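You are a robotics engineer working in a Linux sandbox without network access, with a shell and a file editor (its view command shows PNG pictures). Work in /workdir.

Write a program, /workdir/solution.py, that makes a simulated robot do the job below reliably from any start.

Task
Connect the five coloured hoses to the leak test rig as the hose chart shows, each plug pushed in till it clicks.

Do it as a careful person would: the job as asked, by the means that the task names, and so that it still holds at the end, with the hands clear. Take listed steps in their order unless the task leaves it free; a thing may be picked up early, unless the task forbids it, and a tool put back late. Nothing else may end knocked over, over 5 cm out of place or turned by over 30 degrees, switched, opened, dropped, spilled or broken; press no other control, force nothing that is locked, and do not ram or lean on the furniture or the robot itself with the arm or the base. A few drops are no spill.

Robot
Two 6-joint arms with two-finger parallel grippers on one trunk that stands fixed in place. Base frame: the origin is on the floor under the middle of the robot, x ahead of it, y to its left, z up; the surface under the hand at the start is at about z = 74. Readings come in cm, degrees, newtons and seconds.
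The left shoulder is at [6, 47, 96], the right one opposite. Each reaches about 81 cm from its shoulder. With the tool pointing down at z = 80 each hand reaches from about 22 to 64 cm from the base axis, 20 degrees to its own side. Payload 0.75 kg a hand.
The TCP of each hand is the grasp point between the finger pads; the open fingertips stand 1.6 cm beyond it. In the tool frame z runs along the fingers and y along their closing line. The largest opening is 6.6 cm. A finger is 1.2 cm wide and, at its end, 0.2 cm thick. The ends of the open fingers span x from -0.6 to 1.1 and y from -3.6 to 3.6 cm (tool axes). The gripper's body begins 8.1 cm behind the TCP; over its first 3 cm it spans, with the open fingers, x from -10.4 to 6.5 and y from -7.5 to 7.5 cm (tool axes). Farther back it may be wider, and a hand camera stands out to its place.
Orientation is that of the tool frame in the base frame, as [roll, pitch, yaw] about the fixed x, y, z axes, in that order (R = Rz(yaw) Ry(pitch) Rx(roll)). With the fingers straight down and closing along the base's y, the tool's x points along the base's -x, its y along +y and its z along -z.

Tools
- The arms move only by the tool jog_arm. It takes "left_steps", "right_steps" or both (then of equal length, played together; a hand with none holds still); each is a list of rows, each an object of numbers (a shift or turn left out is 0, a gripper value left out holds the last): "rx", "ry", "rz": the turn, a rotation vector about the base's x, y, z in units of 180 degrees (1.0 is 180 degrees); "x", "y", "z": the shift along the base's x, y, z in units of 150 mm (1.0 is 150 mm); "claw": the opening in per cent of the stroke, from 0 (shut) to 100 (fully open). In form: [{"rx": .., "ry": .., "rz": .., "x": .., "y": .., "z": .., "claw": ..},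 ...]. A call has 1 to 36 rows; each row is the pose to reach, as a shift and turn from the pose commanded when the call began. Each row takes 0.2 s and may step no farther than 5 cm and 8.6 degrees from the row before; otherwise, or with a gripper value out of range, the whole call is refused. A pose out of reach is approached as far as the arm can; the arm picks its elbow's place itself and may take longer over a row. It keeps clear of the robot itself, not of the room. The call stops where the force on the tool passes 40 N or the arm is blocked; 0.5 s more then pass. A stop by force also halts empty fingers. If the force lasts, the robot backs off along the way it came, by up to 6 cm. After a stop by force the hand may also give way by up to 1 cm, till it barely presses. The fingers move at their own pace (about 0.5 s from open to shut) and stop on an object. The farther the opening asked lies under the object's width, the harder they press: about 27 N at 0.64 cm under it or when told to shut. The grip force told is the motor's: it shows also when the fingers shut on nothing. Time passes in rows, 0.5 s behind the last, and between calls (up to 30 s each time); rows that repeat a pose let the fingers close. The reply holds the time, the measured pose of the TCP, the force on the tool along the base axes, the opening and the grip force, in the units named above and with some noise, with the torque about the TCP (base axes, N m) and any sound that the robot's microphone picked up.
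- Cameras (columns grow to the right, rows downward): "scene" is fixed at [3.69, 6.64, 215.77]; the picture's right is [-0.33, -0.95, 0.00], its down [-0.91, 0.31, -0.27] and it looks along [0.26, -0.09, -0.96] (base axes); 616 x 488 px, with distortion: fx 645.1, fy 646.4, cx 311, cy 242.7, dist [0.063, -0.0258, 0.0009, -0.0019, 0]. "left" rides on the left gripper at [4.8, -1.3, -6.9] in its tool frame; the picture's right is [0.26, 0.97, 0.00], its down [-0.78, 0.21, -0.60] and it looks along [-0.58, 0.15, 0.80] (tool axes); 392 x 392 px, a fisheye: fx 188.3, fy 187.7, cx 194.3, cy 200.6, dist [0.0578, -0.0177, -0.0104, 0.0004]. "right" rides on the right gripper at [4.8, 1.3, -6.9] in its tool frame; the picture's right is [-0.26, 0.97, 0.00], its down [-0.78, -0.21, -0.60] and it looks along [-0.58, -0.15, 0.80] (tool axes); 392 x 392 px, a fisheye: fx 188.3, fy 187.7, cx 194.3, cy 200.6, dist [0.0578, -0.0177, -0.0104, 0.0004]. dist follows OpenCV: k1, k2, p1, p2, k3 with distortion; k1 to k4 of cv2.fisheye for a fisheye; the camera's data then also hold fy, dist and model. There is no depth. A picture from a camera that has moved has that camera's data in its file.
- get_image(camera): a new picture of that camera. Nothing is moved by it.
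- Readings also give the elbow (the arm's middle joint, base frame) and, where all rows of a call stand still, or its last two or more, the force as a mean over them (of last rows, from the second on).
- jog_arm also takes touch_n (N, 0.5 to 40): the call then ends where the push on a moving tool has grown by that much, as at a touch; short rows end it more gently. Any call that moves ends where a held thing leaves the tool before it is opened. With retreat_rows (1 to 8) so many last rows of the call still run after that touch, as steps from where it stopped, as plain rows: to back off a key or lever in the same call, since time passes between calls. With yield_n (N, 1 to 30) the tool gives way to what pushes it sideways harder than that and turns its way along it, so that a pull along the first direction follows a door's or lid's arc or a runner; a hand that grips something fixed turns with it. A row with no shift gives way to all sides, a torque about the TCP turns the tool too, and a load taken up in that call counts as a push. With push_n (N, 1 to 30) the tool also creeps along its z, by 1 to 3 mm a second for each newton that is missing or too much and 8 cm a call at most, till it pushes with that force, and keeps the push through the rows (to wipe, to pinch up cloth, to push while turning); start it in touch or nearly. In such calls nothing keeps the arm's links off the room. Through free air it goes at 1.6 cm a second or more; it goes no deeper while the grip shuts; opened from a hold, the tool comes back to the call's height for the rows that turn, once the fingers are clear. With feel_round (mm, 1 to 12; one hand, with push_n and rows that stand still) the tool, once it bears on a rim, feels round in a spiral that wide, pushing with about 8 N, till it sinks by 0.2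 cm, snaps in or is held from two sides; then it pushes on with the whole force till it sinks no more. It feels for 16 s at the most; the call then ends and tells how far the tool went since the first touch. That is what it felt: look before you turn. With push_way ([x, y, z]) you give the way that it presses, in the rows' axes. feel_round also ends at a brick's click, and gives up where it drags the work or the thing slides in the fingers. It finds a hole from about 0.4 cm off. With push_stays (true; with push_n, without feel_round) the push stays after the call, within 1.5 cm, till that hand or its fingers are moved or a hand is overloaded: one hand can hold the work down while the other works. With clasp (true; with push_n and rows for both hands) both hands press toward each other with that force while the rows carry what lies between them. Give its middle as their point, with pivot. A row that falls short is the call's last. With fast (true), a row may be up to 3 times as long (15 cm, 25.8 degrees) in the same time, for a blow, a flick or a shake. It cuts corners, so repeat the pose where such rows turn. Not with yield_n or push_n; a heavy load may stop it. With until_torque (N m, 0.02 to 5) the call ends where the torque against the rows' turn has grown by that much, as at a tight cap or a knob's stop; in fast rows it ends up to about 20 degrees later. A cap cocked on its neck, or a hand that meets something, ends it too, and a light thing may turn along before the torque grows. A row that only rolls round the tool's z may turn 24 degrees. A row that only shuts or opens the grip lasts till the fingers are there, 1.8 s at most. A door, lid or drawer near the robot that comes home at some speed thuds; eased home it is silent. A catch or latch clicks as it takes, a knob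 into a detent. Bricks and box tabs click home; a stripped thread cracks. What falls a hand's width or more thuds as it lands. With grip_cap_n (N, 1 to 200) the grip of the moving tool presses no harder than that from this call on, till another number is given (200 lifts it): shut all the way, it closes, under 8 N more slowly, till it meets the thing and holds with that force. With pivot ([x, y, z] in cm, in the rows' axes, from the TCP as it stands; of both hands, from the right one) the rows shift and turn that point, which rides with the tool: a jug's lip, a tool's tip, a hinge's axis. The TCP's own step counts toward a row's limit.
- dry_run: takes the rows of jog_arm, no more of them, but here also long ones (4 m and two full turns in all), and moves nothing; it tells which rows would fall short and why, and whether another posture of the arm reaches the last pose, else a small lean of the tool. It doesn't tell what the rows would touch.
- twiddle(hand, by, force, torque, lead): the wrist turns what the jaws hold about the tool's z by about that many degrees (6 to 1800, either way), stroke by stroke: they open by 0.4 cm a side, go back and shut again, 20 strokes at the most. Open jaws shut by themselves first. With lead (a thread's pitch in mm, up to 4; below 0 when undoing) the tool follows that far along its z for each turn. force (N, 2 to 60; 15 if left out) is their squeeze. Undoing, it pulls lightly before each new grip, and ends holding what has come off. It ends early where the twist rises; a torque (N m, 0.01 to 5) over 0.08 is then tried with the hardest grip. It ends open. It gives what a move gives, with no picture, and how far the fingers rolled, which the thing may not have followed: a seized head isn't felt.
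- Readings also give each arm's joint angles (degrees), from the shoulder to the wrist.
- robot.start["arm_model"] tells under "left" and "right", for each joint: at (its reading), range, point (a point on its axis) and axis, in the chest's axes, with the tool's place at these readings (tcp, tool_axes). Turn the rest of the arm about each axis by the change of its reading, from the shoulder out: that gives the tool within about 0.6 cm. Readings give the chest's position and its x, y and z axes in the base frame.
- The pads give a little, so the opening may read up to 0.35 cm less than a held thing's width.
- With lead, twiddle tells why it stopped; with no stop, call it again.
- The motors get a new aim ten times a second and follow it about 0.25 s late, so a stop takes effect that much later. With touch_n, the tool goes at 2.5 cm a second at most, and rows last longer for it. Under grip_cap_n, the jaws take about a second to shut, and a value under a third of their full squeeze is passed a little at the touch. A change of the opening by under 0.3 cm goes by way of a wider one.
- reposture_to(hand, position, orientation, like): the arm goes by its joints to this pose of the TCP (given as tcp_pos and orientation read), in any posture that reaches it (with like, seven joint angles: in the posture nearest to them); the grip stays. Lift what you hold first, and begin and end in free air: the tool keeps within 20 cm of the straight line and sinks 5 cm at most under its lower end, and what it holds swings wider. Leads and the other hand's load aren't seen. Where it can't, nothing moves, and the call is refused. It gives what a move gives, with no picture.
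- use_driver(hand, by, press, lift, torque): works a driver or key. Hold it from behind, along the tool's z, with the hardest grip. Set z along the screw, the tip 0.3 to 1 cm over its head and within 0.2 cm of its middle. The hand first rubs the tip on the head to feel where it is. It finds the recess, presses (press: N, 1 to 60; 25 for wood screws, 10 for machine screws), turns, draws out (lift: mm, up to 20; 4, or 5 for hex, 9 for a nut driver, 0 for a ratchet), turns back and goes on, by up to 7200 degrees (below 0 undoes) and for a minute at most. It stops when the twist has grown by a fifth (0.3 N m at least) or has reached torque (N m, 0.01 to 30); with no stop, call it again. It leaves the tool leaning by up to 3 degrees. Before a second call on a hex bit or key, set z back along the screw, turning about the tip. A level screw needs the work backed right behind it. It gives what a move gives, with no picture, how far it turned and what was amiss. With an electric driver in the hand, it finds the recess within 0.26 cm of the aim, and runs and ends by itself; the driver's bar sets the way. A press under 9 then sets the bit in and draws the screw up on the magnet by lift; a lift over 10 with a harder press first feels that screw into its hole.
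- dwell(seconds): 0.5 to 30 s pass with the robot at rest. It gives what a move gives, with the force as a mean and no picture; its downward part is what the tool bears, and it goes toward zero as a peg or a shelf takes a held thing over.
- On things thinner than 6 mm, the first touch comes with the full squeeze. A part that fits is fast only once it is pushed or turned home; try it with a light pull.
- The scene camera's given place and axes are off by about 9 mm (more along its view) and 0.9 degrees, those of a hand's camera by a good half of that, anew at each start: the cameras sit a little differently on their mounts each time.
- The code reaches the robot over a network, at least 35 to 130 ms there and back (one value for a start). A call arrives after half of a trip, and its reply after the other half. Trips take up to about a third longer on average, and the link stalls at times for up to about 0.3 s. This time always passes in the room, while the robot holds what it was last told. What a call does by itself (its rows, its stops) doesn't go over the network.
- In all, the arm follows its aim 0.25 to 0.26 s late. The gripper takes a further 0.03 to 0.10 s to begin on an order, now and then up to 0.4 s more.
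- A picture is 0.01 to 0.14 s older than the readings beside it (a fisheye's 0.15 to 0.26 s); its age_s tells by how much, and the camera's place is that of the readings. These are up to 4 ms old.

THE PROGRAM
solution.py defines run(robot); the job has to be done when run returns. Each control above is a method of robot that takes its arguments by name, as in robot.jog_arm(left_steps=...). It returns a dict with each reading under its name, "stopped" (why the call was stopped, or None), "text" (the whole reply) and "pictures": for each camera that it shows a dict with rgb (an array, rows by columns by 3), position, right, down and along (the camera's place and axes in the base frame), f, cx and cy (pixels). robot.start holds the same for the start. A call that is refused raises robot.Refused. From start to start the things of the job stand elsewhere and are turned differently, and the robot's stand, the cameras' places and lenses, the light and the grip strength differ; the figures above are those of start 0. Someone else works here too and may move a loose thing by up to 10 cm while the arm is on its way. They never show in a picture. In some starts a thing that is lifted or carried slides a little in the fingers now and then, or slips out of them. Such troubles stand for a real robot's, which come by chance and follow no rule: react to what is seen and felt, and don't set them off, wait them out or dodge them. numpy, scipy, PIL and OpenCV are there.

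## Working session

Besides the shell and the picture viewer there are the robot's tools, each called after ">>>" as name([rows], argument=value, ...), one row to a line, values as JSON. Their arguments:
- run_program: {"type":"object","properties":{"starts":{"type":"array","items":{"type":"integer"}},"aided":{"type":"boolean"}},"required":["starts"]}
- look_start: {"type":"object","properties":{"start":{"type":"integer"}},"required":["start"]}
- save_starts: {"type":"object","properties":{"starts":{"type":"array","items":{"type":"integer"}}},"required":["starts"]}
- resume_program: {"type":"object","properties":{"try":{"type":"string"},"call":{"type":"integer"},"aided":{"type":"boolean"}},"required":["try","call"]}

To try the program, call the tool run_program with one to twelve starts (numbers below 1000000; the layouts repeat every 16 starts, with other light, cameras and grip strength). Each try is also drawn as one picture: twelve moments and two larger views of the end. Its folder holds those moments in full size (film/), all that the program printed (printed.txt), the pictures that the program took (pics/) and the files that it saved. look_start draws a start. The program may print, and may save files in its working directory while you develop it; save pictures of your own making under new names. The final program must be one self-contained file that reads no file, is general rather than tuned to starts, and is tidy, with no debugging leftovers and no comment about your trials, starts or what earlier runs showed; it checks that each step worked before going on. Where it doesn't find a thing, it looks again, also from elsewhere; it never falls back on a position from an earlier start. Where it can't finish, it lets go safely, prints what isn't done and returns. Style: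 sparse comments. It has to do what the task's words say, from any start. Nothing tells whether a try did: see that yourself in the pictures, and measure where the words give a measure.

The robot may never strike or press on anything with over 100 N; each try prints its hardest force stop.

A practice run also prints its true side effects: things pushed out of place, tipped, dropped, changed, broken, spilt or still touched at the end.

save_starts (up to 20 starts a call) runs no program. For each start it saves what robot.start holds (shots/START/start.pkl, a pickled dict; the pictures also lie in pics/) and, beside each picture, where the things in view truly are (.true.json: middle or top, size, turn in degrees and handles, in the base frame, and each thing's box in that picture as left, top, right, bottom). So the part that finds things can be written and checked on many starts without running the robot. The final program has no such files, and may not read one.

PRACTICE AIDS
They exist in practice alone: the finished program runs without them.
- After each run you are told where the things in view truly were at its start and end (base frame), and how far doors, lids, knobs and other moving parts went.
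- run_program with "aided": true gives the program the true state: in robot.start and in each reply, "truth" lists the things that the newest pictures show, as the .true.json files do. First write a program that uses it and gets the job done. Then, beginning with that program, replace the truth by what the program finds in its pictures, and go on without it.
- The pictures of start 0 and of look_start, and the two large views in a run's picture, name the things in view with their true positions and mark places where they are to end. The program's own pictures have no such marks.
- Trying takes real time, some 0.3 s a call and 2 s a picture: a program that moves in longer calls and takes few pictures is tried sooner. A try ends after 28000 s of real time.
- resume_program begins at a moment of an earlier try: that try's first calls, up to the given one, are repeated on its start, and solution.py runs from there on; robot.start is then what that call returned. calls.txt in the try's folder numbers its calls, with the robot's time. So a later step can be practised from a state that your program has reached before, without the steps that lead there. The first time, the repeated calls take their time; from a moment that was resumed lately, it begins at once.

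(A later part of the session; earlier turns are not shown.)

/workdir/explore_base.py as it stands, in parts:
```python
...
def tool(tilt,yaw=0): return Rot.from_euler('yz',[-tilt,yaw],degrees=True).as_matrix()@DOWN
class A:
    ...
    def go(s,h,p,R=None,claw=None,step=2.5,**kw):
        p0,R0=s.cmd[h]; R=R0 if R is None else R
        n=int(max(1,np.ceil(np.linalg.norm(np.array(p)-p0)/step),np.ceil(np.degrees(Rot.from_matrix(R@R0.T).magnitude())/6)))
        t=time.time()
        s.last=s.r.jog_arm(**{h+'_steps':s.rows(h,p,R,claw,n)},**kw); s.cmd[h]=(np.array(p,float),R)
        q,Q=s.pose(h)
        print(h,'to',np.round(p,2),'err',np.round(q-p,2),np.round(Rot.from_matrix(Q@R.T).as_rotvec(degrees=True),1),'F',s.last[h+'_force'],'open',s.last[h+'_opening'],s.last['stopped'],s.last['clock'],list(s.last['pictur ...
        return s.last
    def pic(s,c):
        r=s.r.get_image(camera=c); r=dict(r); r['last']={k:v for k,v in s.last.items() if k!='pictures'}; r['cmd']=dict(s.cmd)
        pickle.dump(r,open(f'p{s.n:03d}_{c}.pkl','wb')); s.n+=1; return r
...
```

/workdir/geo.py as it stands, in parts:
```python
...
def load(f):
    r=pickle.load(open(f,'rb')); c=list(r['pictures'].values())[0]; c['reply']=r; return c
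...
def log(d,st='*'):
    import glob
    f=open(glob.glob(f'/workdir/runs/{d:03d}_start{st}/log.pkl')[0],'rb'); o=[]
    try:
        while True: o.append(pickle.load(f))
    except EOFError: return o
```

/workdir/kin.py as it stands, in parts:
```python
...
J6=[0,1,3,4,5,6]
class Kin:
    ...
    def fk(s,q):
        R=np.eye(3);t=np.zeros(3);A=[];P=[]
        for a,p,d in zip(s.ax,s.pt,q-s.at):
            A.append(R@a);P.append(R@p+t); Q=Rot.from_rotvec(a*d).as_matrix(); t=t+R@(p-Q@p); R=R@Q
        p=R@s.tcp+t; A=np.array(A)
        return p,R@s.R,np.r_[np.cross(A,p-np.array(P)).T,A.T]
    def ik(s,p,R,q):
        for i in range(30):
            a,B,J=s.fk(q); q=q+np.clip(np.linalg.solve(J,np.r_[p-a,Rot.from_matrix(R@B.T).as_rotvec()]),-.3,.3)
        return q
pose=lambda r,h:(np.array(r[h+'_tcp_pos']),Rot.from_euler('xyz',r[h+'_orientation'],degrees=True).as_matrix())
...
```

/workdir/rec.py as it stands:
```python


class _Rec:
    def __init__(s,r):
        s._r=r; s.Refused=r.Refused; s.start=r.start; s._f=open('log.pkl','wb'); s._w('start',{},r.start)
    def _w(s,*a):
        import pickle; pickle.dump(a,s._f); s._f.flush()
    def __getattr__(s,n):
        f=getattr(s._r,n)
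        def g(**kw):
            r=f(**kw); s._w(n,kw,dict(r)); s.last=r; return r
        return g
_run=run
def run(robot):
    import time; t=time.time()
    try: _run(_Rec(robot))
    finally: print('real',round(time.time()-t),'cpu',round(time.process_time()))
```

View /workdir/v/a.png

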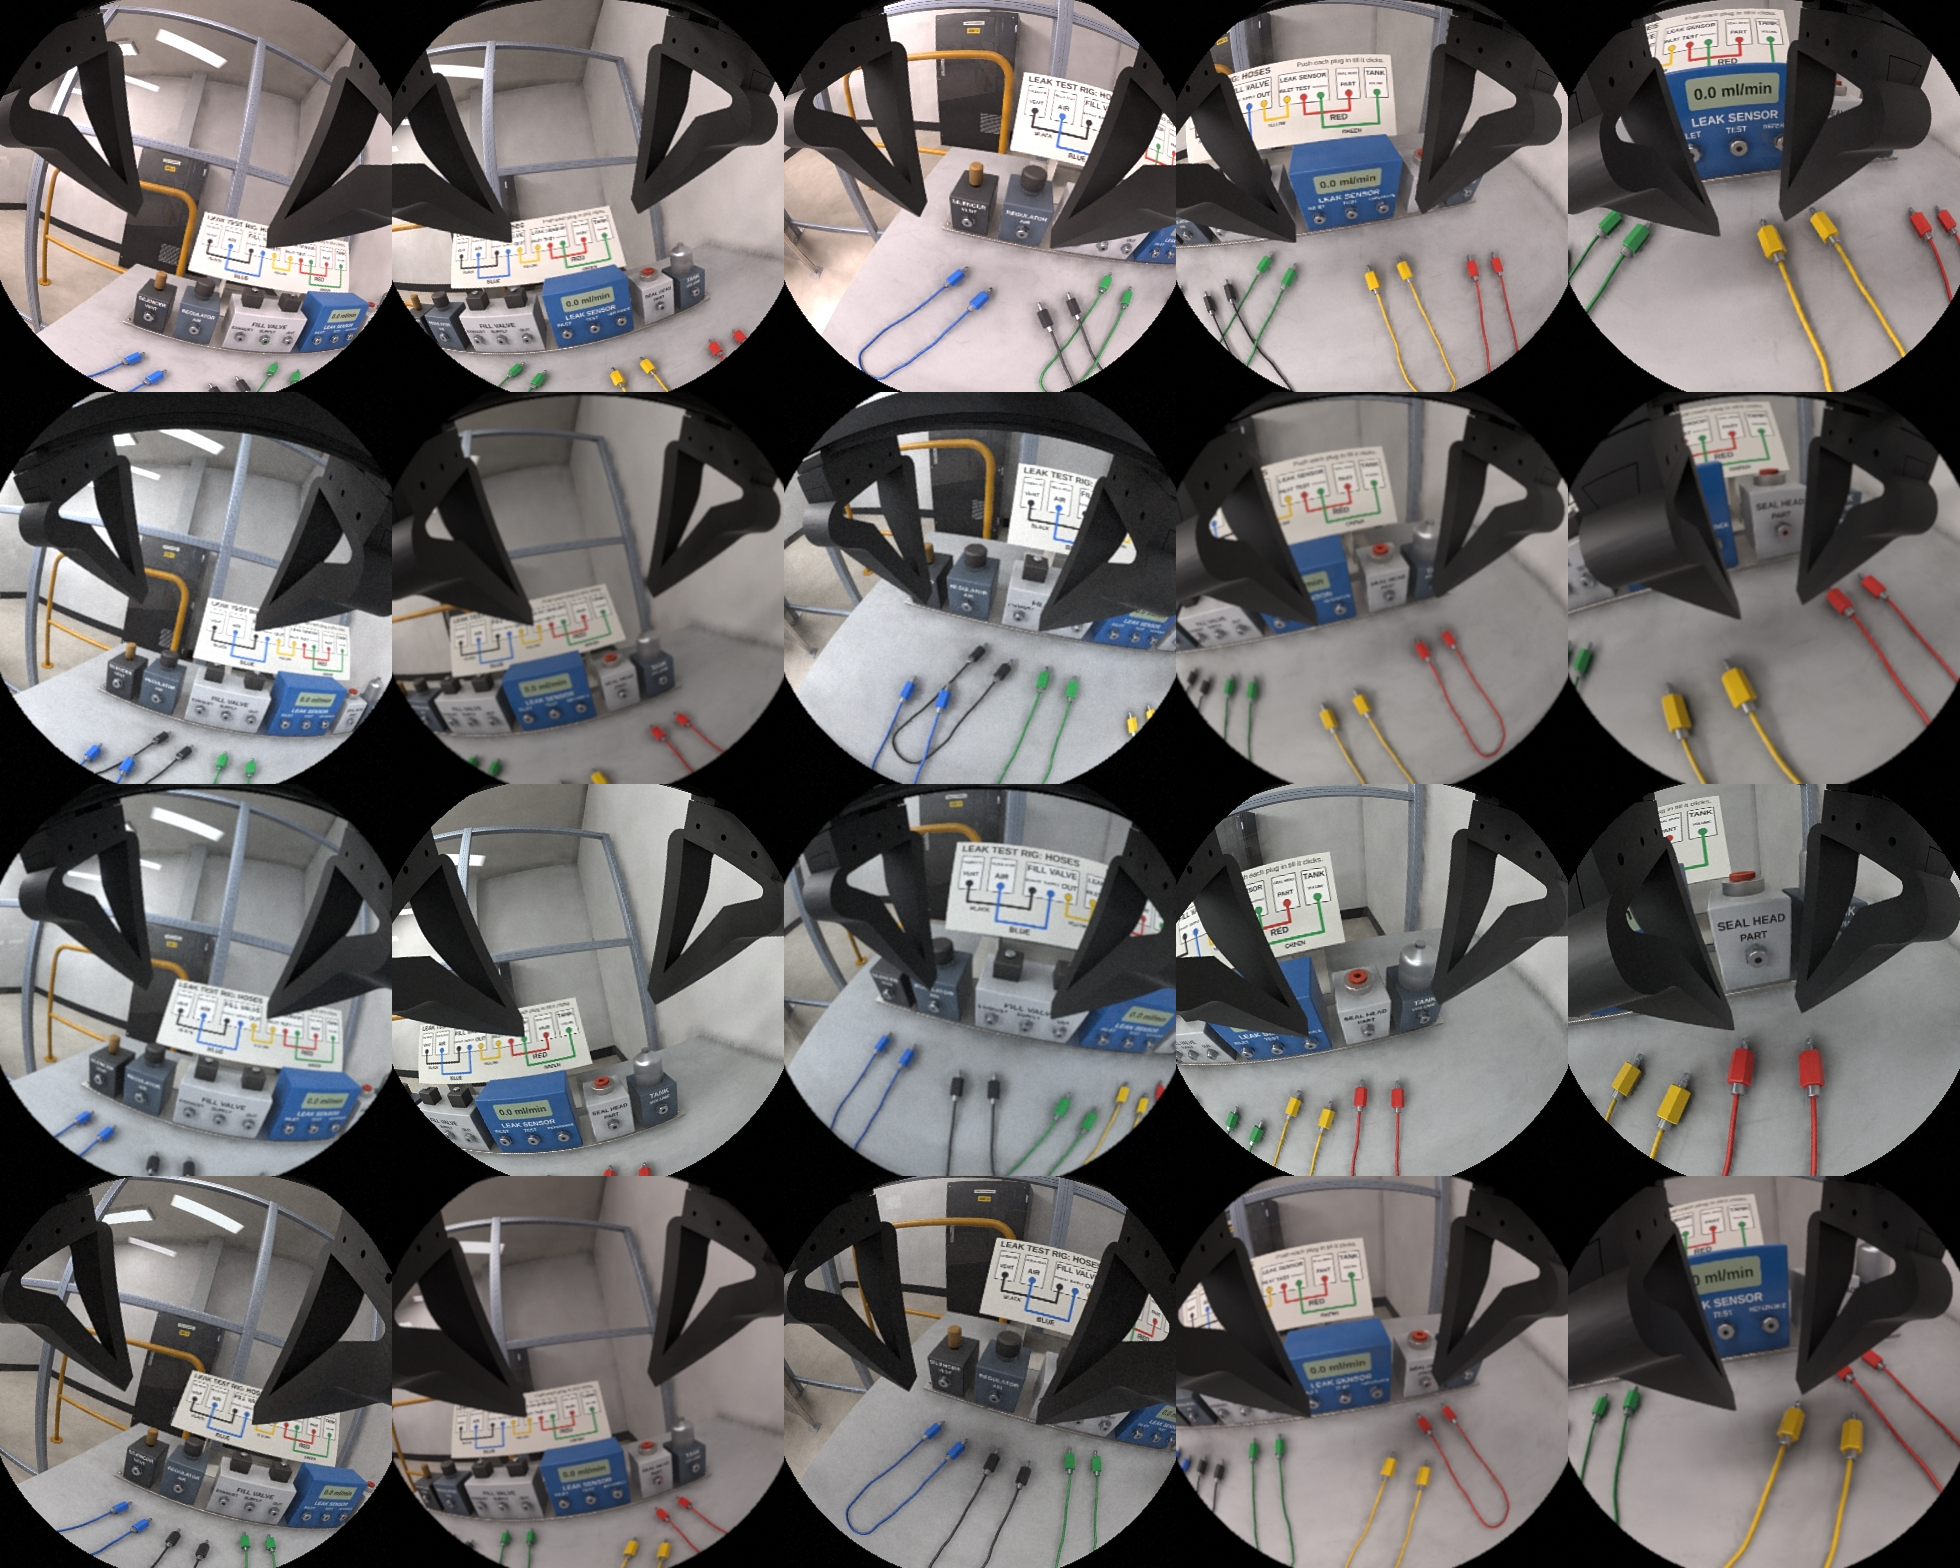

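```bash
cd /workdir; cat > t2.py <<'E'
from kin import *
from scipy.optimize import least_squares
for st in (17,21,25,31):
    L=log(5,st)
    for h in('left','right'):
        k=Kin(L[0][2],h); cp,cR=pose(L[0][2],h); S=[];q0=k.at
        for n,kw,r in L[1:]:
            if n!='jog_arm': continue
            w=kw[h+'_steps'][-1]; cp=cp+15*np.array([w['x'],w['y'],w['z']]); cR=Rot.from_rotvec(np.pi*np.array([w['rx'],w['ry'],w['rz']])).as_matrix()@cR
            p,R=pose(r,h); q=k.ik(p,R,np.radians(r[h+'_joint angles'])[J6]); J=k.fk(q)[2].copy(); J[:3]/=100
            S.append((J,np.r_[(cp-p)/100,Rot.from_matrix(cR@R.T).as_rotvec()],R,np.r_[r[h+'_force'],r[h+'_ft_torque']],q-q0,q)); q0=q
        S=[s for s in S if abs(s[5][4])>.25]
        def E(x): return np.array([np.linalg.solve(J,d+np.r_[x[6:9]/100,R@np.radians(x[9:12])]) for J,d,R,W,_,_ in S])
        def f(x):
            o=[]
            for e,(J,d,R,W,_,_) in zip(E(x),S): o.append(np.linalg.pinv(J[:3].T)@(x[:6]*e)+W[:3])
            return np.r_[np.concatenate(o),x[6:9]*.3,x[9:]*.5,(x[3:6]-15)/10]
        r=least_squares(f,[80,80,80,10,10,10]+[0]*6); print(st,h,r.x,np.std(r.fun).round(2),L[0][2][h+'_orientation'],L[0][2][h+'_force'])
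        e=np.degrees(E(r.x)); D=np.degrees([s[4] for s in S])
        print('    +',np.array([np.median(e[D[:,j]>.5,j]) for j in range(6)]),'-',np.array([np.median(e[D[:,j]<-.5,j]) for j in range(6)]))
E
python3 t2.py
```

```text
17 left [ 78.06  79.28 205.74  11.7   58.98  14.99   1.15  -0.59   1.57   3.81  -4.96  -0.  ] 1.9 [178.9, -0.8, 179.8] [0.0, -0.5, 0.5]
    + [ 0.01 -0.38  0.87 -6.4  -3.83  6.24] - [-0.32 -1.74 -0.2  -7.69 -3.41  5.26]
17 right [ 72.11 155.69 144.19  24.54   0.25  14.99  -0.56   0.41  -0.15  -1.46   1.09  -0.  ] 1.94 [-179.4, -0.8, -179.9] [-0.1, 0.2, 0.1]
    + [ 0.44  0.22 -0.05  3.82 -0.25 -1.8 ] - [-0.17 -0.22 -1.26  2.49 -1.1  -3.17]
21 left [ 21.96 136.39 184.83   7.81  44.71  15.03   0.24  -0.24   0.62   1.27  -2.62  -0.  ] 1.53 [178.9, -0.6, 179.9] [-0.2, 0.3, -0.2]
    + [ 0.84  0.21  0.25 -3.43 -0.53  4.53] - [ 0.45 -0.63 -0.77 -4.59 -0.5   3.45]
21 right [-21.95 113.74 102.86  45.89  16.68  15.    -1.14  -0.21  -0.05   1.     3.49  -0.  ] 2.1 [-179.2, -0.8, -179.7] [0.7, 0.8, 0.1]
    + [ 0.62  0.43 -0.89  7.04  3.73 -5.17] - [-0.05 -0.66 -2.18  6.56  2.88 -6.1 ]
25 left [ 14.59 133.87 145.    30.29  15.37  14.99  -1.03  -0.44  -0.08   1.1    1.8    0.  ] 2.26 [179.1, -0.8, 179.9] [-1.2, -0.3, -0.7]
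    + [ 0.92  0.19 -0.41  4.11  0.42 -2.23] - [ 0.37 -0.45 -1.09  3.73  0.35 -2.72]
25 right [ -8.57 121.64 128.63  38.53   2.69  15.    -0.81  -0.21   0.25   0.21   1.66   0.  ] 2.08 [-179.0, -0.8, -179.6] [0.7, 0.3, 0.4]
    + [ 0.48  0.32 -0.26  4.01  1.79 -2.04] - [ 0.09 -0.97 -1.29  3.31  1.55 -3.39]
31 left [ 35.08  77.04 203.93  11.2   51.95  15.06   1.37  -0.2    1.54   1.44  -6.59  -0.01] 1.75 [178.9, -0.9, 179.7] [-0.6, -0.5, 0.4]
    + [  0.68   0.     0.92 -10.61  -1.72   8.76] - [  0.37  -0.76  -0.39 -10.6   -0.73   9.04]
31 right [ 36.07 110.31 221.27  13.18  -8.86  14.99  -0.63  -2.35   0.18   6.15   0.39  -0.01] 1.74 [-179.2, -0.8, -179.8] [0.3, 0.0, 0.2]
    + [ 0.52  0.05  0.16 -0.71  6.78  0.32] - [-0.09 -0.54 -0.6   0.9   6.78  0.85]
```

```bash
cd /workdir; cat explore_base.py > solution.py; cat >> solution.py <<'E'
def run(robot):
    a=A(robot); h='left'; R=tool(30); a.cmd[h]=(np.array([51.56,18.42,79.7]),R)
    def plug(r):
        t=max((t for t in r['truth'] if t['name']=='blue hose plug'),key=lambda t:t['centre'][2]); return np.array(t['centre']),t['yaw']+90,t['tilt']
    def rel(d,n=1,**kw):
        a.last=robot.jog_arm(left_steps=[dict(zip('xyz',map(float,np.array(d)*(i+1)/n/15))) for i in range(n)],**kw); r=a.last
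        print(r['clock'],np.round(d,2),'tcp',r['left_tcp_pos'],r['left_orientation'],'F',r['left_force'],r['left_opening'],*plug(r),r['stopped'],{k:v for k,v in r.items() if k not in known})
    known=set(robot.start)|{'truth',"left joints allow a turn about the tool's z of"}
    a.last=robot.get_image(camera='left')
    S=np.array([53.3,19.02,78.95])
    for x in (-1.2,-.8,-.4): rel(S+[x,0,0]-plug(a.last)[0])
    for f in (8,14,20,26):
        rel([0,0,0],6,push_n=f,push_way=[1,0,0],yield_n=2)
    rel([-.5,0,0]);rel([-.5,0,0]);rel([-.5,0,0])
    a.pic('left')
E
```

```text
(no output)
```

>>> resume_program(try="003_start0", call=21, aided=true)

```text
start 0: the program ran to its end; ended at 27 s after 12 calls; force stops 1, the hardest at 40 N; side effects: blue hose b is still touched; blue hose b does not stay where it was left; picture: runs/006_start0/film.png
truly, at the start (base frame, cm): black hose middle [28.4, 10.9, 74.4]; black hose plug middle [40.6, 7.2, 74.8], turned -120.0 degrees; black hose plug middle [37.8, 2.0, 74.8], turned -122.0 degrees; blue hose middle [34.2, 23.3, 74.3]; blue hose plug middle [44.6, 30.7, 74.8], turned -67.0 degrees; blue hose plug middle [46.8, 25.8, 74.8], turned -67.0 degrees; yellow hose middle [35.8, -15.9, 74.3]; yellow hose plug middle [48.7, -15.8, 74.8], turned -102.0 degrees; yellow hose plug middle [47.5, -21.1, 74.8], turned -102.0 degrees; red hose middle [38.3, -37.7, 74.3]; red hose plug middle [50.7, -34.5, 74.8], turned -88.0 degrees; red hose plug middle [50.9, -39.9, 74.8], turned -88.0 degrees; green hose middle [35.1, 3.6, 74.3]; green hose plug middle [47.9, 3.6, 74.8], turned -103.0 degrees; green hose plug middle [46.7, -1.6, 74.8], turned -104.0 degrees
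truly, at the end (base frame, cm): black hose middle [28.4, 10.9, 74.4]; black hose plug middle [40.6, 7.2, 74.8], turned -120.0 degrees; black hose plug middle [37.8, 2.0, 74.8], turned -122.0 degrees; blue hose middle [39.2, 19.3, 75.5]; blue hose plug middle [44.9, 31.3, 74.8], turned -51.0 degrees; blue hose plug middle [53.8, 19.1, 78.9], turned -93.0 degrees; yellow hose middle [35.8, -15.9, 74.3]; yellow hose plug middle [48.7, -15.8, 74.8], turned -102.0 degrees; yellow hose plug middle [47.5, -21.1, 74.8], turned -102.0 degrees; red hose middle [38.3, -37.7, 74.3]; red hose plug middle [50.7, -34.5, 74.8], turned -88.0 degrees; red hose plug middle [50.9, -39.9, 74.8], turned -88.0 degrees; green hose middle [35.1, 3.6, 74.3]; green hose plug middle [47.9, 3.6, 74.8], turned -103.0 degrees; green hose plug middle [46.7, -1.6, 74.8], turned -104.0 degrees; hose chart middle [79.1, -0.4, 87.5], turned -88.0 degrees
16.8 [0.7  0.62 0.35] tcp [51.53, 19.31, 79.69] [180.0, 29.6, 179.3] F [-7.2, 5.3, 1.3] 1.71 [52.  19.  78.8] 0.0 90 None {}
17.5 [0.5  0.02 0.15] tcp [52.06, 19.23, 80.12] [-179.7, 29.8, 179.3] F [-7.9, 5.4, 1.4] 1.71 [52.5 18.9 79.2] 0.0 90 None {}
18.3 [ 0.4   0.12 -0.25] tcp [52.44, 19.45, 79.88] [-179.8, 29.7, 179.4] F [-7.9, 5.4, 2.3] 1.71 [52.9 19.1 79. ] 0.0 90 None {}
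20.1 [0 0 0] tcp [53.74, 19.32, 79.91] [180.0, 29.4, 179.3] F [-15.7, 8.0, 6.4] 1.71 [54.1 19.  79. ] 0.0 90 None {'left_mean force': [-12.21, 6.93, 4.4], 'right_mean force': [-0.6, -1.04, -0.51]}
21.8 [0 0 0] tcp [53.93, 19.33, 79.73] [179.6, 28.5, 178.9] F [-20.1, 9.7, 6.3] 1.69 [54.3 19.  78.8] -1.0 94 None {'left_mean force': [-20.64, 10.4, 7.51], 'right_mean force': [-0.74, -0.75, -0.29]}
23.6 [0 0 0] tcp [54.08, 19.32, 79.64] [179.0, 27.3, 178.1] F [-22.0, 7.7, 5.8] 1.67 [54.4 19.  78.8] -2.0 96 None {'left_mean force': [-26.8, 11.0, 8.32], 'right_mean force': [-0.54, -0.68, -0.61]}
24.8 [0 0 0] tcp [54.55, 19.32, 79.6] [178.9, 26.6, 178.2] F [-0.5, 0.8, 1.6] 1.48 [54.7 19.  79. ] -2.0 91 stopped in row 3 (left hand): the force on the tool passed its limit at 40 N (the readings are from after the stop); the commanded pose is now the measured one {'left_mean force': [-28.86, 11.58, 6.56], 'right_mean force': [-0.65, -1.03, -0.27], 'heard': 'snap', 'stops so far': '1, the hardest at 40 N', 'stopped in row 3 (left hand)': 'the force on the tool passed its limit at 40 N (the readings are from after the stop); the commanded pose is now the measured one'}
25.5 [-0.5  0.   0. ] tcp [54.53, 19.34, 79.6] [179.1, 27.1, 178.1] F [13.0, -7.6, -2.3] 1.48 [54.7 19.  78.9] -2.0 92 None {'stops so far': '1, the hardest at 40 N'}
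26.3 [-0.5  0.   0. ] tcp [54.46, 19.38, 79.61] [179.4, 27.6, 178.2] F [19.5, -10.8, -6.4] 1.48 [54.6 19.1 78.9] -3.0 92 None {'stops so far': '1, the hardest at 40 N'}
27.1 [-0.5  0.   0. ] tcp [53.76, 19.41, 79.58] [179.2, 27.4, 178.0] F [12.2, -7.0, -3.7] 1.48 [53.9 19.1 78.9] -3.0 92 None {'stops so far': '1, the hardest at 40 N'}
```

```bash
cd /workdir
cat explore_base.py > solution.py; cat >> solution.py <<'E'
def run(robot):
    a=A(robot); rng=np.random.default_rng(1); h='right'
    for p,R in (([50,-9,76.5],tool(30)),([50,-28,76.5],tool(25,-20))):
        p=np.array(p,float)
        a.last=robot.reposture_to(hand=h,position=list(p+[0,0,8]),orientation=list(Rot.from_matrix(R).as_euler('xyz',degrees=True))); a.cmd[h]=(p+[0,0,8],R)
        a.go(h,p+[0,0,4],claw=0)
        for i in range(8): a.go(h,p+[-2,-1,5]+rng.uniform(-2,2,3),Rot.from_rotvec(rng.uniform(-4,4,3),degrees=True).as_matrix()@R)
        a.go(h,p,R)
        for z in (1,2,3,4): a.go(h,p-[0,0,z])
        for i in range(14): a.go(h,p-[0,0,3.5]+rng.uniform(-1,1,3),Rot.from_rotvec(rng.uniform(-2,2,3),degrees=True).as_matrix()@R)
        a.go(h,p+[0,0,8],R)
def print(*a,_p=print): _p(*a,file=open('o.txt','a'))
E
cat rec.py >> solution.py
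```

```text
(no output)
```

>>> run_program(starts=[16])

```text
start 16: the program ran to its end; ended at 55 s after 60 calls; force stops 3, the hardest at 53 N; side effects: none; picture: runs/007_start16/film.png
truly, at the start (base frame, cm): black hose middle [28.4, 10.9, 74.4]; black hose plug middle [40.6, 7.2, 74.8], turned -120.0 degrees; black hose plug middle [37.8, 2.0, 74.8], turned -122.0 degrees; blue hose middle [34.2, 23.3, 74.3]; blue hose plug middle [44.6, 30.7, 74.8], turned -67.0 degrees; blue hose plug middle [46.8, 25.8, 74.8], turned -67.0 degrees; yellow hose middle [35.8, -15.9, 74.3]; yellow hose plug middle [48.7, -15.8, 74.8], turned -102.0 degrees; yellow hose plug middle [47.5, -21.1, 74.8], turned -102.0 degrees; red hose middle [38.3, -37.7, 74.3]; red hose plug middle [50.7, -34.5, 74.8], turned -88.0 degrees; red hose plug middle [50.9, -39.9, 74.8], turned -88.0 degrees; green hose middle [35.1, 3.6, 74.3]; green hose plug middle [47.9, 3.6, 74.8], turned -103.0 degrees; green hose plug middle [46.7, -1.6, 74.8], turned -104.0 degrees
truly, at the end (base frame, cm): black hose middle [28.4, 10.9, 74.4]; black hose plug middle [40.6, 7.2, 74.8], turned -120.0 degrees; black hose plug middle [37.8, 2.0, 74.8], turned -122.0 degrees; blue hose middle [34.2, 23.3, 74.3]; blue hose plug middle [44.6, 30.7, 74.8], turned -67.0 degrees; blue hose plug middle [46.8, 25.8, 74.8], turned -67.0 degrees; yellow hose middle [35.8, -15.9, 74.3]; yellow hose plug middle [48.7, -15.8, 74.8], turned -102.0 degrees; yellow hose plug middle [47.5, -21.1, 74.8], turned -102.0 degrees; red hose middle [38.3, -37.7, 74.3]; red hose plug middle [50.7, -34.5, 74.8], turned -88.0 degrees; red hose plug middle [50.9, -39.9, 74.8], turned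 -88.0 degrees; green hose middle [35.1, 3.6, 74.3]; green hose plug middle [47.9, 3.6, 74.8], turned -103.0 degrees; green hose plug middle [46.7, -1.6, 74.8], turned -104.0 degrees; hose chart middle [79.1, -0.4, 87.5], turned -88.0 degrees
```

```bash
cd /workdir; cat > t2.py <<'E'
from kin import *
L=log(7); h='right'; k=Kin(L[0][2],h); S=[]; q0=k.at
for n,kw,r in L[1:]:
    if n=='reposture_to': cp=np.array(kw['position']); cR=Rot.from_euler('xyz',kw['orientation'],degrees=True).as_matrix(); print('rep',r['clock'])
    else: w=kw[h+'_steps'][-1]; cp=cp+15*np.array([w['x'],w['y'],w['z']]); cR=Rot.from_rotvec(np.pi*np.array([w['rx'],w['ry'],w['rz']])).as_matrix()@cR
    p,R=pose(r,h); q=k.ik(p,R,np.radians(r[h+'_joint angles'])[J6]); J=k.fk(q)[2].copy(); J[:3]/=100; e=k.ik(cp,cR,q)-q; W=np.r_[r[h+'_force'],r[h+'_ft_torque']]
    if len(S)<22 or r['stopped']: print(np.degrees(q-q0).round().astype(int),np.degrees(e),W,(r['stopped'] or '')[:20])
    S.append((J,e,W,q-q0,p)); q0=q
pickle.dump(S,open('S.pkl','wb'))
E
python3 t2.py
```

```text
rep 1.6
[ -2  33  -5 -30 -44  15] [-0.34 -0.5  -0.88 -0.37 -0.54  0.33] [-6.7  -6.7   2.5  -0.05  0.13 -0.01] 
[ 0  3  1 -2 -5  3] [-0.02  0.06 -0.86 -0.65  0.16  0.69] [ 0.8   0.7   3.1  -0.11  0.08 -0.05] 
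[ 2  0  5 -4 -5  9] [ 0.32 -1.93 -0.11 -0.67 -0.37  0.62] [ 8.3   9.2  -5.1  -0.11  0.03 -0.06] 
[ -2   0  -5   5  10 -12] [-0.13 -1.58 -0.72 -0.19 -0.12  0.02] [-1.4  -2.1  -3.4   0.01 -0.06 -0.03] 
[ 3  0  5 -9 -6 14] [ 0.17 -2.14  0.04 -0.61 -0.17  0.37] [ 7.6   9.   -4.8  -0.08  0.11 -0.01] 
[ -2  -6   6   5  -2 -10] [-0.03 -1.69 -0.51  0.05  0.25 -0.35] [ 5.4   8.   -5.1  -0.08  0.   -0.1 ] 
[-1  4 -8 -1  1 -1] [-0.09  0.02 -1.64 -0.31  0.33 -0.02] [-7.7  -7.6   2.2   0.16  0.01 -0.07] 
[-2 -4  8  5 -5 -2] [-0.26 -2.14  0.1   0.12 -0.33 -0.46] [ 6.7   7.1  -6.2  -0.07  0.02 -0.06] 
[ 4  1 -3 -2  7  2] [ 0.15 -0.3  -1.28 -0.46  0.5   0.41] [-5.8  -7.8   2.7   0.08  0.07  0.06] 
[-3  0  0  1 -2 -1] [-0.16 -2.24 -0.45 -0.13 -0.67 -0.24] [ 1.7   1.9  -4.7  -0.12  0.04 -0.14] 
[ 0 10 -9 -2 -2  4] [ 0.28 -0.32 -0.77 -0.61 -0.34  0.58] [-6.6  -8.9   4.5   0.17  0.01  0.15] 
[ 0  0  0 -1  0  1] [ 0.1   0.73 -0.91 -0.28 -1.13  0.42] [-12.   -10.    18.4   -0.29   0.33   0.  ] 
[ 0  0  0 -1 -1  1] [-0.04  1.88 -1.24  0.07 -1.42  0.4 ] [-6.8  -6.3  10.3  -0.09  0.07  0.05] stopped in row 1 (ri
[0 0 0 0 0 1] [-0.07  3.07 -1.5  -0.22 -1.68  0.79] [-3.5  -2.6   7.7  -0.16  0.14 -0.02] 
[ 0  0  0 -1  0  1] [-0.24  4.28 -1.96  0.02 -2.43  0.57] [-9.7  -7.5  19.9  -0.16  0.28  0.  ] 
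[ 0  0  1 -2 -1  2] [ 0.66  2.79 -0.61 -0.56 -2.97  1.41] [-0.9  -0.4  11.5  -0.34  0.2  -0.06] 
[-1 -1  1  4 -1 -3] [-0.26  2.16 -0.25  0.39 -1.5   0.15] [ 7.9   9.6  -1.   -0.02 -0.07 -0.09] 
[0 0 0 0 0 1] [-0.35  3.04 -1.04 -0.03 -1.09  0.68] [-2.5  -2.2   6.5   0.2  -0.04  0.1 ] 
[ 1  0  0 -4  0  5] [ 0.32  2.94 -1.33 -0.68 -2.12  1.  ] [ 0.9   0.2   4.7  -0.15  0.12 -0.05] 
[ 0  2 -5  5  5 -9] [-1.17  3.65 -2.   -0.29 -2.34  0.12] [-16.7  -12.2   16.8    0.05   0.09   0.1 ] 
[ 0  1 -3  1  2  1] [-0.49  3.64 -2.42  0.17 -2.05  0.94] [ -8.5  -10.6    6.3    0.21  -0.09   0.33] 
[ 0 -1  4 -4 -4  3] [-1.33  2.29 -0.38 -0.33 -1.13  1.01] [ 4.5  11.6   0.8   0.    0.08 -0.01] 
rep 29.9
[ 0  0  0 -1  0  1] [-0.65  2.32 -1.16 -1.83 -2.41  1.73] [-0.3   1.4   4.6   0.02  0.05 -0.02] stopped in row 1 (ri
[ 0  0  0 -1  0  1] [-1.05  5.21 -1.93 -2.81 -4.33  2.78] [-5.3  -2.    3.7   0.09 -0.05  0.03] stopped in row 1 (ri
```

```bash
cd /workdir; cat > t3.py <<'E'
from kin import *
S=pickle.load(open('S.pkl','rb')); L=log(7)[1:]
seg=np.cumsum([r['stopped'] is not None or n!='jog_arm' for n,kw,r in L])
for i,(J,e,W,d,p) in enumerate(S):
    if i in range(2,29) or i in range(36,59): print(seg[i],p,np.degrees(e),(-J.T@W).round(1))
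E
python3 t3.py
```

```text
1 [47.71 -9.01 78.03] [ 0.32 -1.93 -0.11 -0.67 -0.37  0.62] [-0.6 -0.7  2.7  0.3  1.9  0. ]
1 [ 48.61 -10.91  79.74] [-0.13 -1.58 -0.72 -0.19 -0.12  0.02] [ 0.4 -2.2 -1.8 -0.3 -0.5 -0. ]
1 [46.94 -9.46 78.59] [ 0.17 -2.14  0.04 -0.61 -0.17  0.37] [-0.8 -0.7  2.6  0.3  1.9  0. ]
1 [ 46.35 -11.41  80.66] [-0.03 -1.69 -0.51  0.05  0.25 -0.35] [-1.2 -1.3  1.8 -0.   1.6 -0. ]
1 [49.14 -9.61 80.74] [-0.09  0.02 -1.64 -0.31  0.33 -0.02] [ 0.5 -0.3 -2.8 -0.5 -1.7 -0.1]
1 [ 47.55 -11.83  80.  ] [-0.26 -2.14  0.1   0.12 -0.33 -0.46] [-0.5 -1.9  1.5  0.1  1.4 -0. ]
1 [ 45.67 -10.45  80.35] [ 0.15 -0.3  -1.28 -0.46  0.5   0.41] [ 0.9 -0.1 -2.6 -0.3 -1.7  0. ]
1 [ 47.62 -11.67  80.42] [-0.16 -2.24 -0.45 -0.13 -0.67 -0.24] [-0.1 -2.3 -0.7 -0.2  0.2 -0.1]
1 [49.65 -9.72 75.69] [ 0.28 -0.32 -0.77 -0.61 -0.34  0.58] [ 1.3  0.4 -2.4 -0.1 -1.7  0. ]
1 [49.72 -9.66 75.67] [ 0.1   0.73 -0.91 -0.28 -1.13  0.42] [-0.1  6.9 -0.3  0.1 -2.4  0.1]
2 [49.82 -9.51 75.67] [-0.04  1.88 -1.24  0.07 -1.42  0.4 ] [ 0.2  3.9 -0.2  0.2 -1.4  0.1]
2 [49.93 -9.34 75.69] [-0.07  3.07 -1.5  -0.22 -1.68  0.79] [-0.2  3.3  0.6  0.2 -0.7  0.1]
2 [49.95 -9.33 75.67] [-0.24  4.28 -1.96  0.02 -2.43  0.57] [-0.4  8.7  1.5  0.4 -1.6  0.1]
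2 [49.92 -9.36 75.67] [ 0.66  2.79 -0.61 -0.56 -2.97  1.41] [-0.1  6.   2.8  0.7 -0.2  0.1]
2 [49.6  -9.69 75.68] [-0.26  2.16 -0.25  0.39 -1.5   0.15] [-1.1  2.   4.2  0.4  2.1 -0.1]
2 [49.56 -9.73 75.71] [-0.35  3.04 -1.04 -0.03 -1.09  0.68] [-0.1  3.2  1.   0.2 -0.1 -0. ]
2 [49.59 -9.47 75.69] [ 0.32  2.94 -1.33 -0.68 -2.12  1.  ] [ 0.3  2.6  1.5  0.3 -0.   0. ]
2 [49.85 -8.9  75.67] [-1.17  3.65 -2.   -0.29 -2.34  0.12] [-1.1  5.5 -1.9 -0.3 -2.7  0.1]
2 [50.1  -8.61 75.67] [-0.49  3.64 -2.42  0.17 -2.05  0.94] [ 1.1  1.1 -2.5  0.  -2.   0.2]
2 [50.06 -8.75 75.68] [-1.33  2.29 -0.38 -0.33 -1.13  1.01] [-3.4  2.8  4.3  0.1  2.4 -0. ]
2 [50.05 -8.74 75.67] [-1.    3.4  -0.82 -0.55 -1.4   1.32] [-1.3  4.7  0.8 -0.  -0.5  0. ]
2 [50.08 -8.79 75.67] [ 0.27  2.85  0.24  0.16 -2.27  1.27] [-0.6  6.3  4.8  1.   1.2  0.1]
2 [50.17 -8.64 75.68] [-0.67  2.88 -1.33 -0.64 -1.98  1.07] [-0.5  3.  -1.8 -0.3 -2.  -0. ]
2 [50.3  -8.53 75.67] [-1.56  3.65 -0.73 -0.55 -2.84  1.11] [-3.   8.8  3.   0.2 -0.4  0.1]
2 [50.29 -8.62 75.7 ] [-1.17  3.01 -0.1   0.39 -1.66  0.62] [-2.4  6.2  5.   0.6  1.6  0.1]
2 [50.27 -8.62 75.7 ] [ 0.03  2.94 -1.21 -0.18 -1.65  1.2 ] [ 1.1  2.8 -0.8  0.4 -1.5  0.2]
2 [50.08 -8.86 75.69] [-0.05  2.91  0.44  0.17 -1.    1.09] [-1.   6.5  7.2  1.2  2.6 -0. ]
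3 [ 46.47 -29.72  79.12] [-0.04 -1.96  0.45  0.19 -0.6  -0.54] [ 0.1 -1.2  1.8  0.2  1.  -0.1]
3 [ 47.91 -28.66  80.89] [ 0.19 -0.19 -1.16 -0.12  0.45 -0.08] [ 0.7  0.7 -1.4 -0.1 -1.  -0. ]
3 [ 46.04 -27.63  80.9 ] [ 0.13 -1.56 -0.91 -0.16  0.22  0.72] [ 0.1 -2.3 -1.3 -0.1 -0.   0.1]
3 [ 47.06 -29.11  79.11] [-0.28 -0.28 -0.62  0.45 -0.03 -0.78] [-0.   0.8  0.   0.  -0.3 -0. ]
3 [ 49.17 -28.18  75.79] [-0.24 -0.36 -0.8  -0.84 -0.2   0.86] [-0.2  0.7 -2.4 -0.3 -1.4  0.1]
3 [ 49.22 -28.15  75.73] [-0.39  0.89 -0.91 -1.29 -1.18  1.29] [-0.9  7.6 -1.9 -0.3 -2.5  0.1]
4 [ 49.18 -28.14  75.76] [-0.65  2.32 -1.16 -1.83 -2.41  1.73] [-0.6  2.2  1.3  0.1  0.2 -0. ]
4 [ 49.23 -28.11  75.74] [-0.75  3.74 -1.53 -2.4  -3.07  2.32] [-0.5  6.4 -0.2 -0.  -1.5  0.1]
5 [ 49.18 -28.13  75.77] [-1.05  5.21 -1.93 -2.81 -4.33  2.78] [-0.2  0.7 -1.3 -0.2 -0.7 -0. ]
5 [ 49.84 -27.84  75.87] [-1.24  5.25 -1.32 -4.77 -4.37  4.94] [-0.4  1.3  1.8  0.2  0.5  0. ]
5 [ 49.79 -28.67  76.08] [-1.17  4.1  -1.99 -1.55 -4.14  1.55] [-0.3 -2.5 -1.7 -0.4 -0.1 -0.1]
5 [ 49.31 -27.6   75.8 ] [-0.54  5.79 -1.81 -3.87 -3.73  4.07] [-0.2  2.2  1.4  0.3  0.1  0.1]
5 [ 48.47 -28.55  75.8 ] [-1.08  4.27 -1.44 -2.51 -3.92  2.41] [-0.6 -1.4  1.5  0.   1.3 -0.1]
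5 [ 49.93 -27.93  76.53] [-0.68  5.34 -2.38 -1.36 -3.78  1.57] [ 0.7 -0.2 -2.4 -0.1 -1.3  0.1]
5 [ 48.54 -27.58  75.78] [-0.5   4.22 -1.17 -3.28 -4.54  3.23] [-0.1 -1.3  1.8  0.2  1.1 -0. ]
5 [ 48.23 -28.66  76.04] [-1.05  4.42 -1.31 -4.79 -4.12  5.03] [-0.5 -1.2  1.9  0.2  1.1  0.1]
5 [ 48.77 -28.37  75.88] [-0.56  5.7  -1.93 -3.77 -4.22  4.56] [ 1.  -0.1 -2.4 -0.  -1.3  0.2]
5 [ 48.74 -28.25  75.79] [-1.23  5.06 -1.05 -3.81 -3.92  3.39] [-0.8  0.7  2.9  0.1  1.3 -0.2]
5 [ 50.06 -27.45  76.83] [-1.06  5.47 -2.17 -1.26 -4.02  1.3 ] [ 0.4  0.2 -2.3 -0.3 -1.3 -0.1]
5 [ 49.18 -28.52  75.79] [-0.25  5.35 -1.14 -4.3  -3.8   4.84] [-0.4  1.5  3.6  0.6  1.4  0.1]
5 [ 48.3  -29.03  76.05] [-1.1   4.6  -2.25 -2.88 -4.01  2.86] [-0.3 -2.3 -0.9 -0.4  0.3 -0.1]
5 [ 48.86 -28.04  75.82] [-0.74  5.96 -2.74 -3.92 -3.91  4.1 ] [ 0.6  0.6 -1.6 -0.1 -1.2  0. ]
5 [ 48.66 -28.15  75.8 ] [-1.32  4.55 -1.64 -2.13 -4.12  2.14] [-0.7 -1.1  1.8  0.1  1.2 -0. ]
```

```bash
cd /workdir; cat > t3.py <<'E'
from kin import *
from scipy.optimize import least_squares
S=pickle.load(open('S.pkl','rb')); L=log(7)[1:]
seg=np.cumsum([r['stopped'] is not None or n!='jog_arm' for n,kw,r in L])-1
for rng in (range(1,29),range(31,59)):
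    X=np.array([np.r_[np.degrees(S[i][1]),np.eye(5)[seg[i]]] for i in rng]); Y=np.array([-S[i][0].T@S[i][2] for i in rng])
    c=np.linalg.lstsq(X,Y,rcond=None)[0]; print(c[:6].T, (X@c-Y).std(0))
def f(x):
    o=[]
    for (J,e,W,d,p),s in zip(S,seg):
        D=np.exp(x[6:12]); t=x[:6]*np.degrees(e)+x[12+6*s:18+6*s]
        o.append(np.linalg.pinv(J[:3].T*D[:,None])@(D*t)+W[:3])
    return np.r_[np.concatenate(o),x[6:12]*.1,x[12:]*.01]
r=least_squares(f,[2,2,2,1,1,1]+[0]*36); print(r.x[:18],r.fun[:3*len(S)].std())
E
python3 t3.py
```

```text
[[ 1.33 -0.19 -1.17  0.95  0.13  0.82]
 [ 0.21  3.03  2.51 -1.01 -1.39 -1.65]
 [ 0.37  0.85  3.74 -0.24  0.07 -1.03]
 [ 0.28  0.13  0.39  0.34 -0.06  0.18]
 [-0.09 -0.35  1.7   0.08  0.56 -0.16]
 [-0.01 -0.02 -0.05  0.16 -0.07  0.17]] [0.46 1.07 1.12 0.13 0.71 0.05]
[[ 0.99  0.06 -0.31  0.33 -0.12  0.18]
 [-0.09  2.47  0.65 -1.09 -1.45 -0.94]
 [-0.42  0.19  3.38 -1.28  1.83 -0.94]
 [ 0.18  0.08  0.46  0.04  0.22  0.07]
 [-0.43 -0.57  1.43 -0.35  1.2  -0.2 ]
 [ 0.07  0.   -0.04  0.15 -0.09  0.16]] [0.3  0.65 0.88 0.11 0.44 0.04]
[ 1.2   3.45 19.2   0.06  1.01 -0.08  2.56 -1.92 -2.42 -0.23 -1.15  3.15 -0.01 -0.04 43.97 -0.12 -7.24  2.25] 2.51467922695398
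```

```bash
cd /workdir; mkdir -p src
cat > src/0_head.py <<'E'
"""Connects five hoses to the leak test rig as its chart shows. Units: cm, N; angles in radians unless named."""
import itertools

import cv2
import numpy as np
from scipy.spatial.transform import Rotation

X, Y, Z = np.eye(3)
DEG = np.pi / 180


class Failed(Exception):
    pass


def turn(vector):
    return Rotation.from_rotvec(vector).as_matrix()


def angle(matrix):
    return Rotation.from_matrix(matrix).as_rotvec()


def norm(v):
    return np.linalg.norm(v, axis=-1)


def unit(v):
    return v / (norm(v)[..., None] + 1e-12)


def tool_axes(tilt, heading=0.0, roll=0.0):
    """Fingers down, leaned forward by tilt, rolled about the heading (degrees)."""
    return Rotation.from_euler("yxz", [-tilt, roll, heading], degrees=True).as_matrix() @ np.diag([-1.0, 1, -1])


E
cat > src/1_arm.py <<'E'
# ---------------------------------------------------------------- arm

JOINTS = [0, 1, 3, 4, 5, 6]
STROKE = 6.6
STICTION = np.array([0.2, 0.8, 0.65, 0.3, 0.35, 0.4]) * DEG
STIFFNESS = np.array([130, 350, 350, 40, 100, 20]) / DEG


class Arm:
    """One arm in the frame of its own readings; aims are advanced by what the soft joints lag."""

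    def __init__(self, robot, side):
        self.robot, self.side = robot, side
        model, chest = robot.start["arm_model"][side], np.array(robot.start["chest position"])
        self.zero = np.radians(model["at"])[JOINTS]
        self.limits = np.radians(model["range"])[JOINTS]
        self.points = np.array(model["point"])[JOINTS] + chest
        self.axes = np.array(model["axis"])[JOINTS]
        self.tool = np.array(model["tcp"]) + chest, turn(angle(np.array(model["tool_axes"]).T))
        self.sag = np.array([0, -1.0, -0.5, 0, 0, 0]) * DEG
        self.stiction = STICTION.copy()
        self.sense = np.zeros(6)
        self.read(robot.start)
        self.aim = self.p, self.R

    def read(self, reply):
        self.reply = reply
        self.p = np.array(reply[self.side + "_tcp_pos"])
        self.R = Rotation.from_euler("xyz", reply[self.side + "_orientation"], degrees=True).as_matrix()
        self.force = np.array(reply[self.side + "_force"])
        self.opening = reply[self.side + "_opening"]
        told = np.radians(reply[self.side + "_joint angles"])[JOINTS]
        solved = self.inverse(self.p, self.R, told)
        self.q = told if solved is None else solved

    def forward(self, q):
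        R, shift, axes, points = np.eye(3), np.zeros(3), [], []
        for axis, point, step in zip(self.axes, self.points, turn(self.axes * (q - self.zero)[:, None])):
            axes.append(R @ axis)
            points.append(R @ point + shift)
            shift = shift + R @ (point - step @ point)
            R = R @ step
        p, axes = R @ self.tool[0] + shift, np.array(axes)
        return p, R @ self.tool[1], np.r_[np.cross(axes, p - points).T, axes.T]

    def inverse(self, p, R, q):
        weight = np.array([1, 1, 1, 20, 20, 20])
        for _ in range(30):
            at, turned, jacobian = self.forward(q)
            error, jacobian = np.r_[p - at, angle(R @ turned.T)] * weight, jacobian * weight[:, None]
            if norm(error) < 1e-3:
                return q
            step = np.linalg.solve(jacobian.T @ jacobian + 0.01 * np.eye(6), jacobian.T @ error)
            q = q + step * min(1, 0.5 / abs(step).max())
        return None

    def reposture(self, p, R):
        euler = Rotation.from_matrix(R).as_euler("xyz", degrees=True)
        self.read(self.robot.reposture_to(hand=self.side, position=list(map(float, p)), orientation=euler.tolist()))
        self.aim = (self.p, self.R) if self.reply["stopped"] else (np.array(p, float), R)
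        self.sense[:] = 0

    def lag(self):
        aimed = self.inverse(*self.aim, self.q)
        return self.sag if aimed is None else aimed - self.q

    def advance(self, p, R, lag):
        q = self.inverse(p, R, self.q)
        if q is None:
            raise Failed("out of reach")
        if lag is None:
            share = np.clip((q - self.q) / (0.12 * DEG), -1, 1)
            resting = np.clip(self.lag() - self.sag, -self.stiction, self.stiction)
            lag = self.sag + share * self.stiction + (1 - abs(share)) * resting
        return self.forward(q + lag)[:2]

    def move(self, poses, pace=3.5, opening=None, lag=None):
        """Goes through the poses; lag, if given, replaces the friction allowance. False if stopped."""
        start = self.q
        path = [self.aim] + list(poses[:-1]) + [self.advance(*poses[-1], lag)]
        legs = [(a, b[0] - a[0], angle(b[1] @ a[1].T)) for a, b in zip(path, path[1:])]
        marks = np.cumsum([0] + [max(norm(d) / pace, norm(w) / (7.5 * DEG), 1e-3) for _, d, w in legs])
        steps = np.r_[0.5, np.ones(int(marks[-1])), 0.5] if marks[-1] > 0.4 else np.ones(1)
        stops = []
        for at in np.interp(np.cumsum(steps) / steps.sum() * marks[-1], marks, np.arange(len(marks))):
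            leg = min(int(at), len(legs) - 1)
            (p, R), d, w = legs[leg]
            stops.append((p + (at - leg) * d, turn((at - leg) * w) @ R))
        if not all(self.play(stops[i:i + 36], opening) for i in range(0, len(stops), 36)):
            return False
        if lag is None:
            self.learn(self.q - start, self.q - self.before_last(poses, start))
        return True

    def before_last(self, poses, start):
        q = self.inverse(*poses[-2], self.q) if len(poses) > 1 else None
        return start if q is None else q

    def learn(self, travel, last_leg):
        sense = np.sign(last_leg) * (abs(last_leg) > 0.15 * DEG)
        miss = np.clip(self.lag() - self.sag - sense * self.stiction, -DEG, DEG) * abs(sense)
        if abs(travel).max() < 20 * DEG:
            change = 0.25 * miss * (sense * self.sense < 0)
            self.stiction = np.clip(self.stiction + change * sense, 0.4 * STICTION, 1.8 * STICTION)
            miss = miss - change
        self.sag = np.clip(self.sag + miss, -4 * DEG, 4 * DEG)
        self.sense = np.where(sense, sense, self.sense)

    def play(self, stops, opening=None):
        rows = []
        for p, R in stops:
            values = np.r_[(p - self.aim[0]) / 15, angle(R @ self.aim[1].T) / np.pi]
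            rows.append(dict(zip(("x", "y", "z", "rx", "ry", "rz"), values.tolist())))
            if opening is not None:
                rows[-1]["claw"] = float(np.clip(100 * opening / STROKE, 0, 100))
        self.read(self.robot.jog_arm(**{self.side + "_steps": rows}))
        self.aim = stops[-1]
        if self.reply["stopped"] or norm(self.aim[0] - self.p) > 5:
            self.aim = self.p, self.R
            return False
        return True

    def grip(self, opening):
        self.play([self.aim], opening)

    def strain(self, force, point):
        """Joint lag that exerts this force at this point."""
        return self.forward(self.q)[2].T @ np.r_[force, np.cross(point - self.p, force)] / STIFFNESS


E
cat src/0_head.py src/1_arm.py > solution.py; cat >> solution.py <<'E'
def run(robot):
    np.set_printoptions(precision=2,suppress=True,linewidth=200)
    a=Arm(robot,'left'); R=tool_axes(30,23); P=np.array([46.8,25.8+.4,74.8]); T=P-R[:,2]*1.15
    def plug():
        t=max((t for t in a.reply['truth'] if t['name']=='blue hose plug'),key=lambda t:t['centre'][0]); return np.array(t['centre']),t['yaw']+90,t['tilt']
    a.reposture(T+8*Z,R); a.grip(3.4); robot.get_image(camera='left')
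    for z in (3,1,0): a.move([(T+z*Z,R)]); print(a.p-T-z*Z,angle(a.R@R.T)/DEG)
    a.grip(0); R=tool_axes(30); a.move([(T+5*Z,a.R),(np.array([48,19.3,79.8]),R)]); robot.get_image(camera='left')
    S=np.array([53.3,19.02,78.97])
    for trial in range(2):
        for x in (-2.5,-1.2,-.3):
            t=a.p+S+x*X-plug()[0]; a.move([(t,R)]); print(a.p-t,angle(a.R@R.T)/DEG,*plug(),a.stiction/DEG,a.sag/DEG)
        e0=a.lag(); F0=a.force; p0=a.p+S-plug()[0]; q0=a.q
        for d,f in ((.4,0),(.8,5),(1,10),(1.1,14),(1.2,18),(1.25,21),(1.3,24)):
            a.move([(p0+d*X,R)],lag=e0+a.strain(f*X,a.p+1.15*R[:,2])); dF=F0-a.force
            print(f,a.p-p0,angle(a.R@R.T)/DEG,'dF',dF,*plug(),a.opening,a.reply.get('heard'),'\n    dq',(a.q-q0)/DEG,'de',(a.lag()-e0)/DEG,'pred',a.strain(dF,a.p+1.15*R[:,2])/DEG); q0=a.q
            if a.reply.get('heard') or a.reply['stopped']: break
        a.move([(a.p,a.R)],lag=a.sag); print('relax',a.p-p0,a.force,*plug())
        for f in (4,8,12,16):
            a.move([(a.p-.1*X,R)],lag=2*a.sag-e0+a.strain(-f*X,a.p+1.15*R[:,2])); print('pull',f,a.p-p0,a.force,*plug())
            if a.p[0]<p0[0]+1: break
        a.move([(p0-4*X,R)])
E
cat rec.py >> solution.py
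```

```text
(no output)
```

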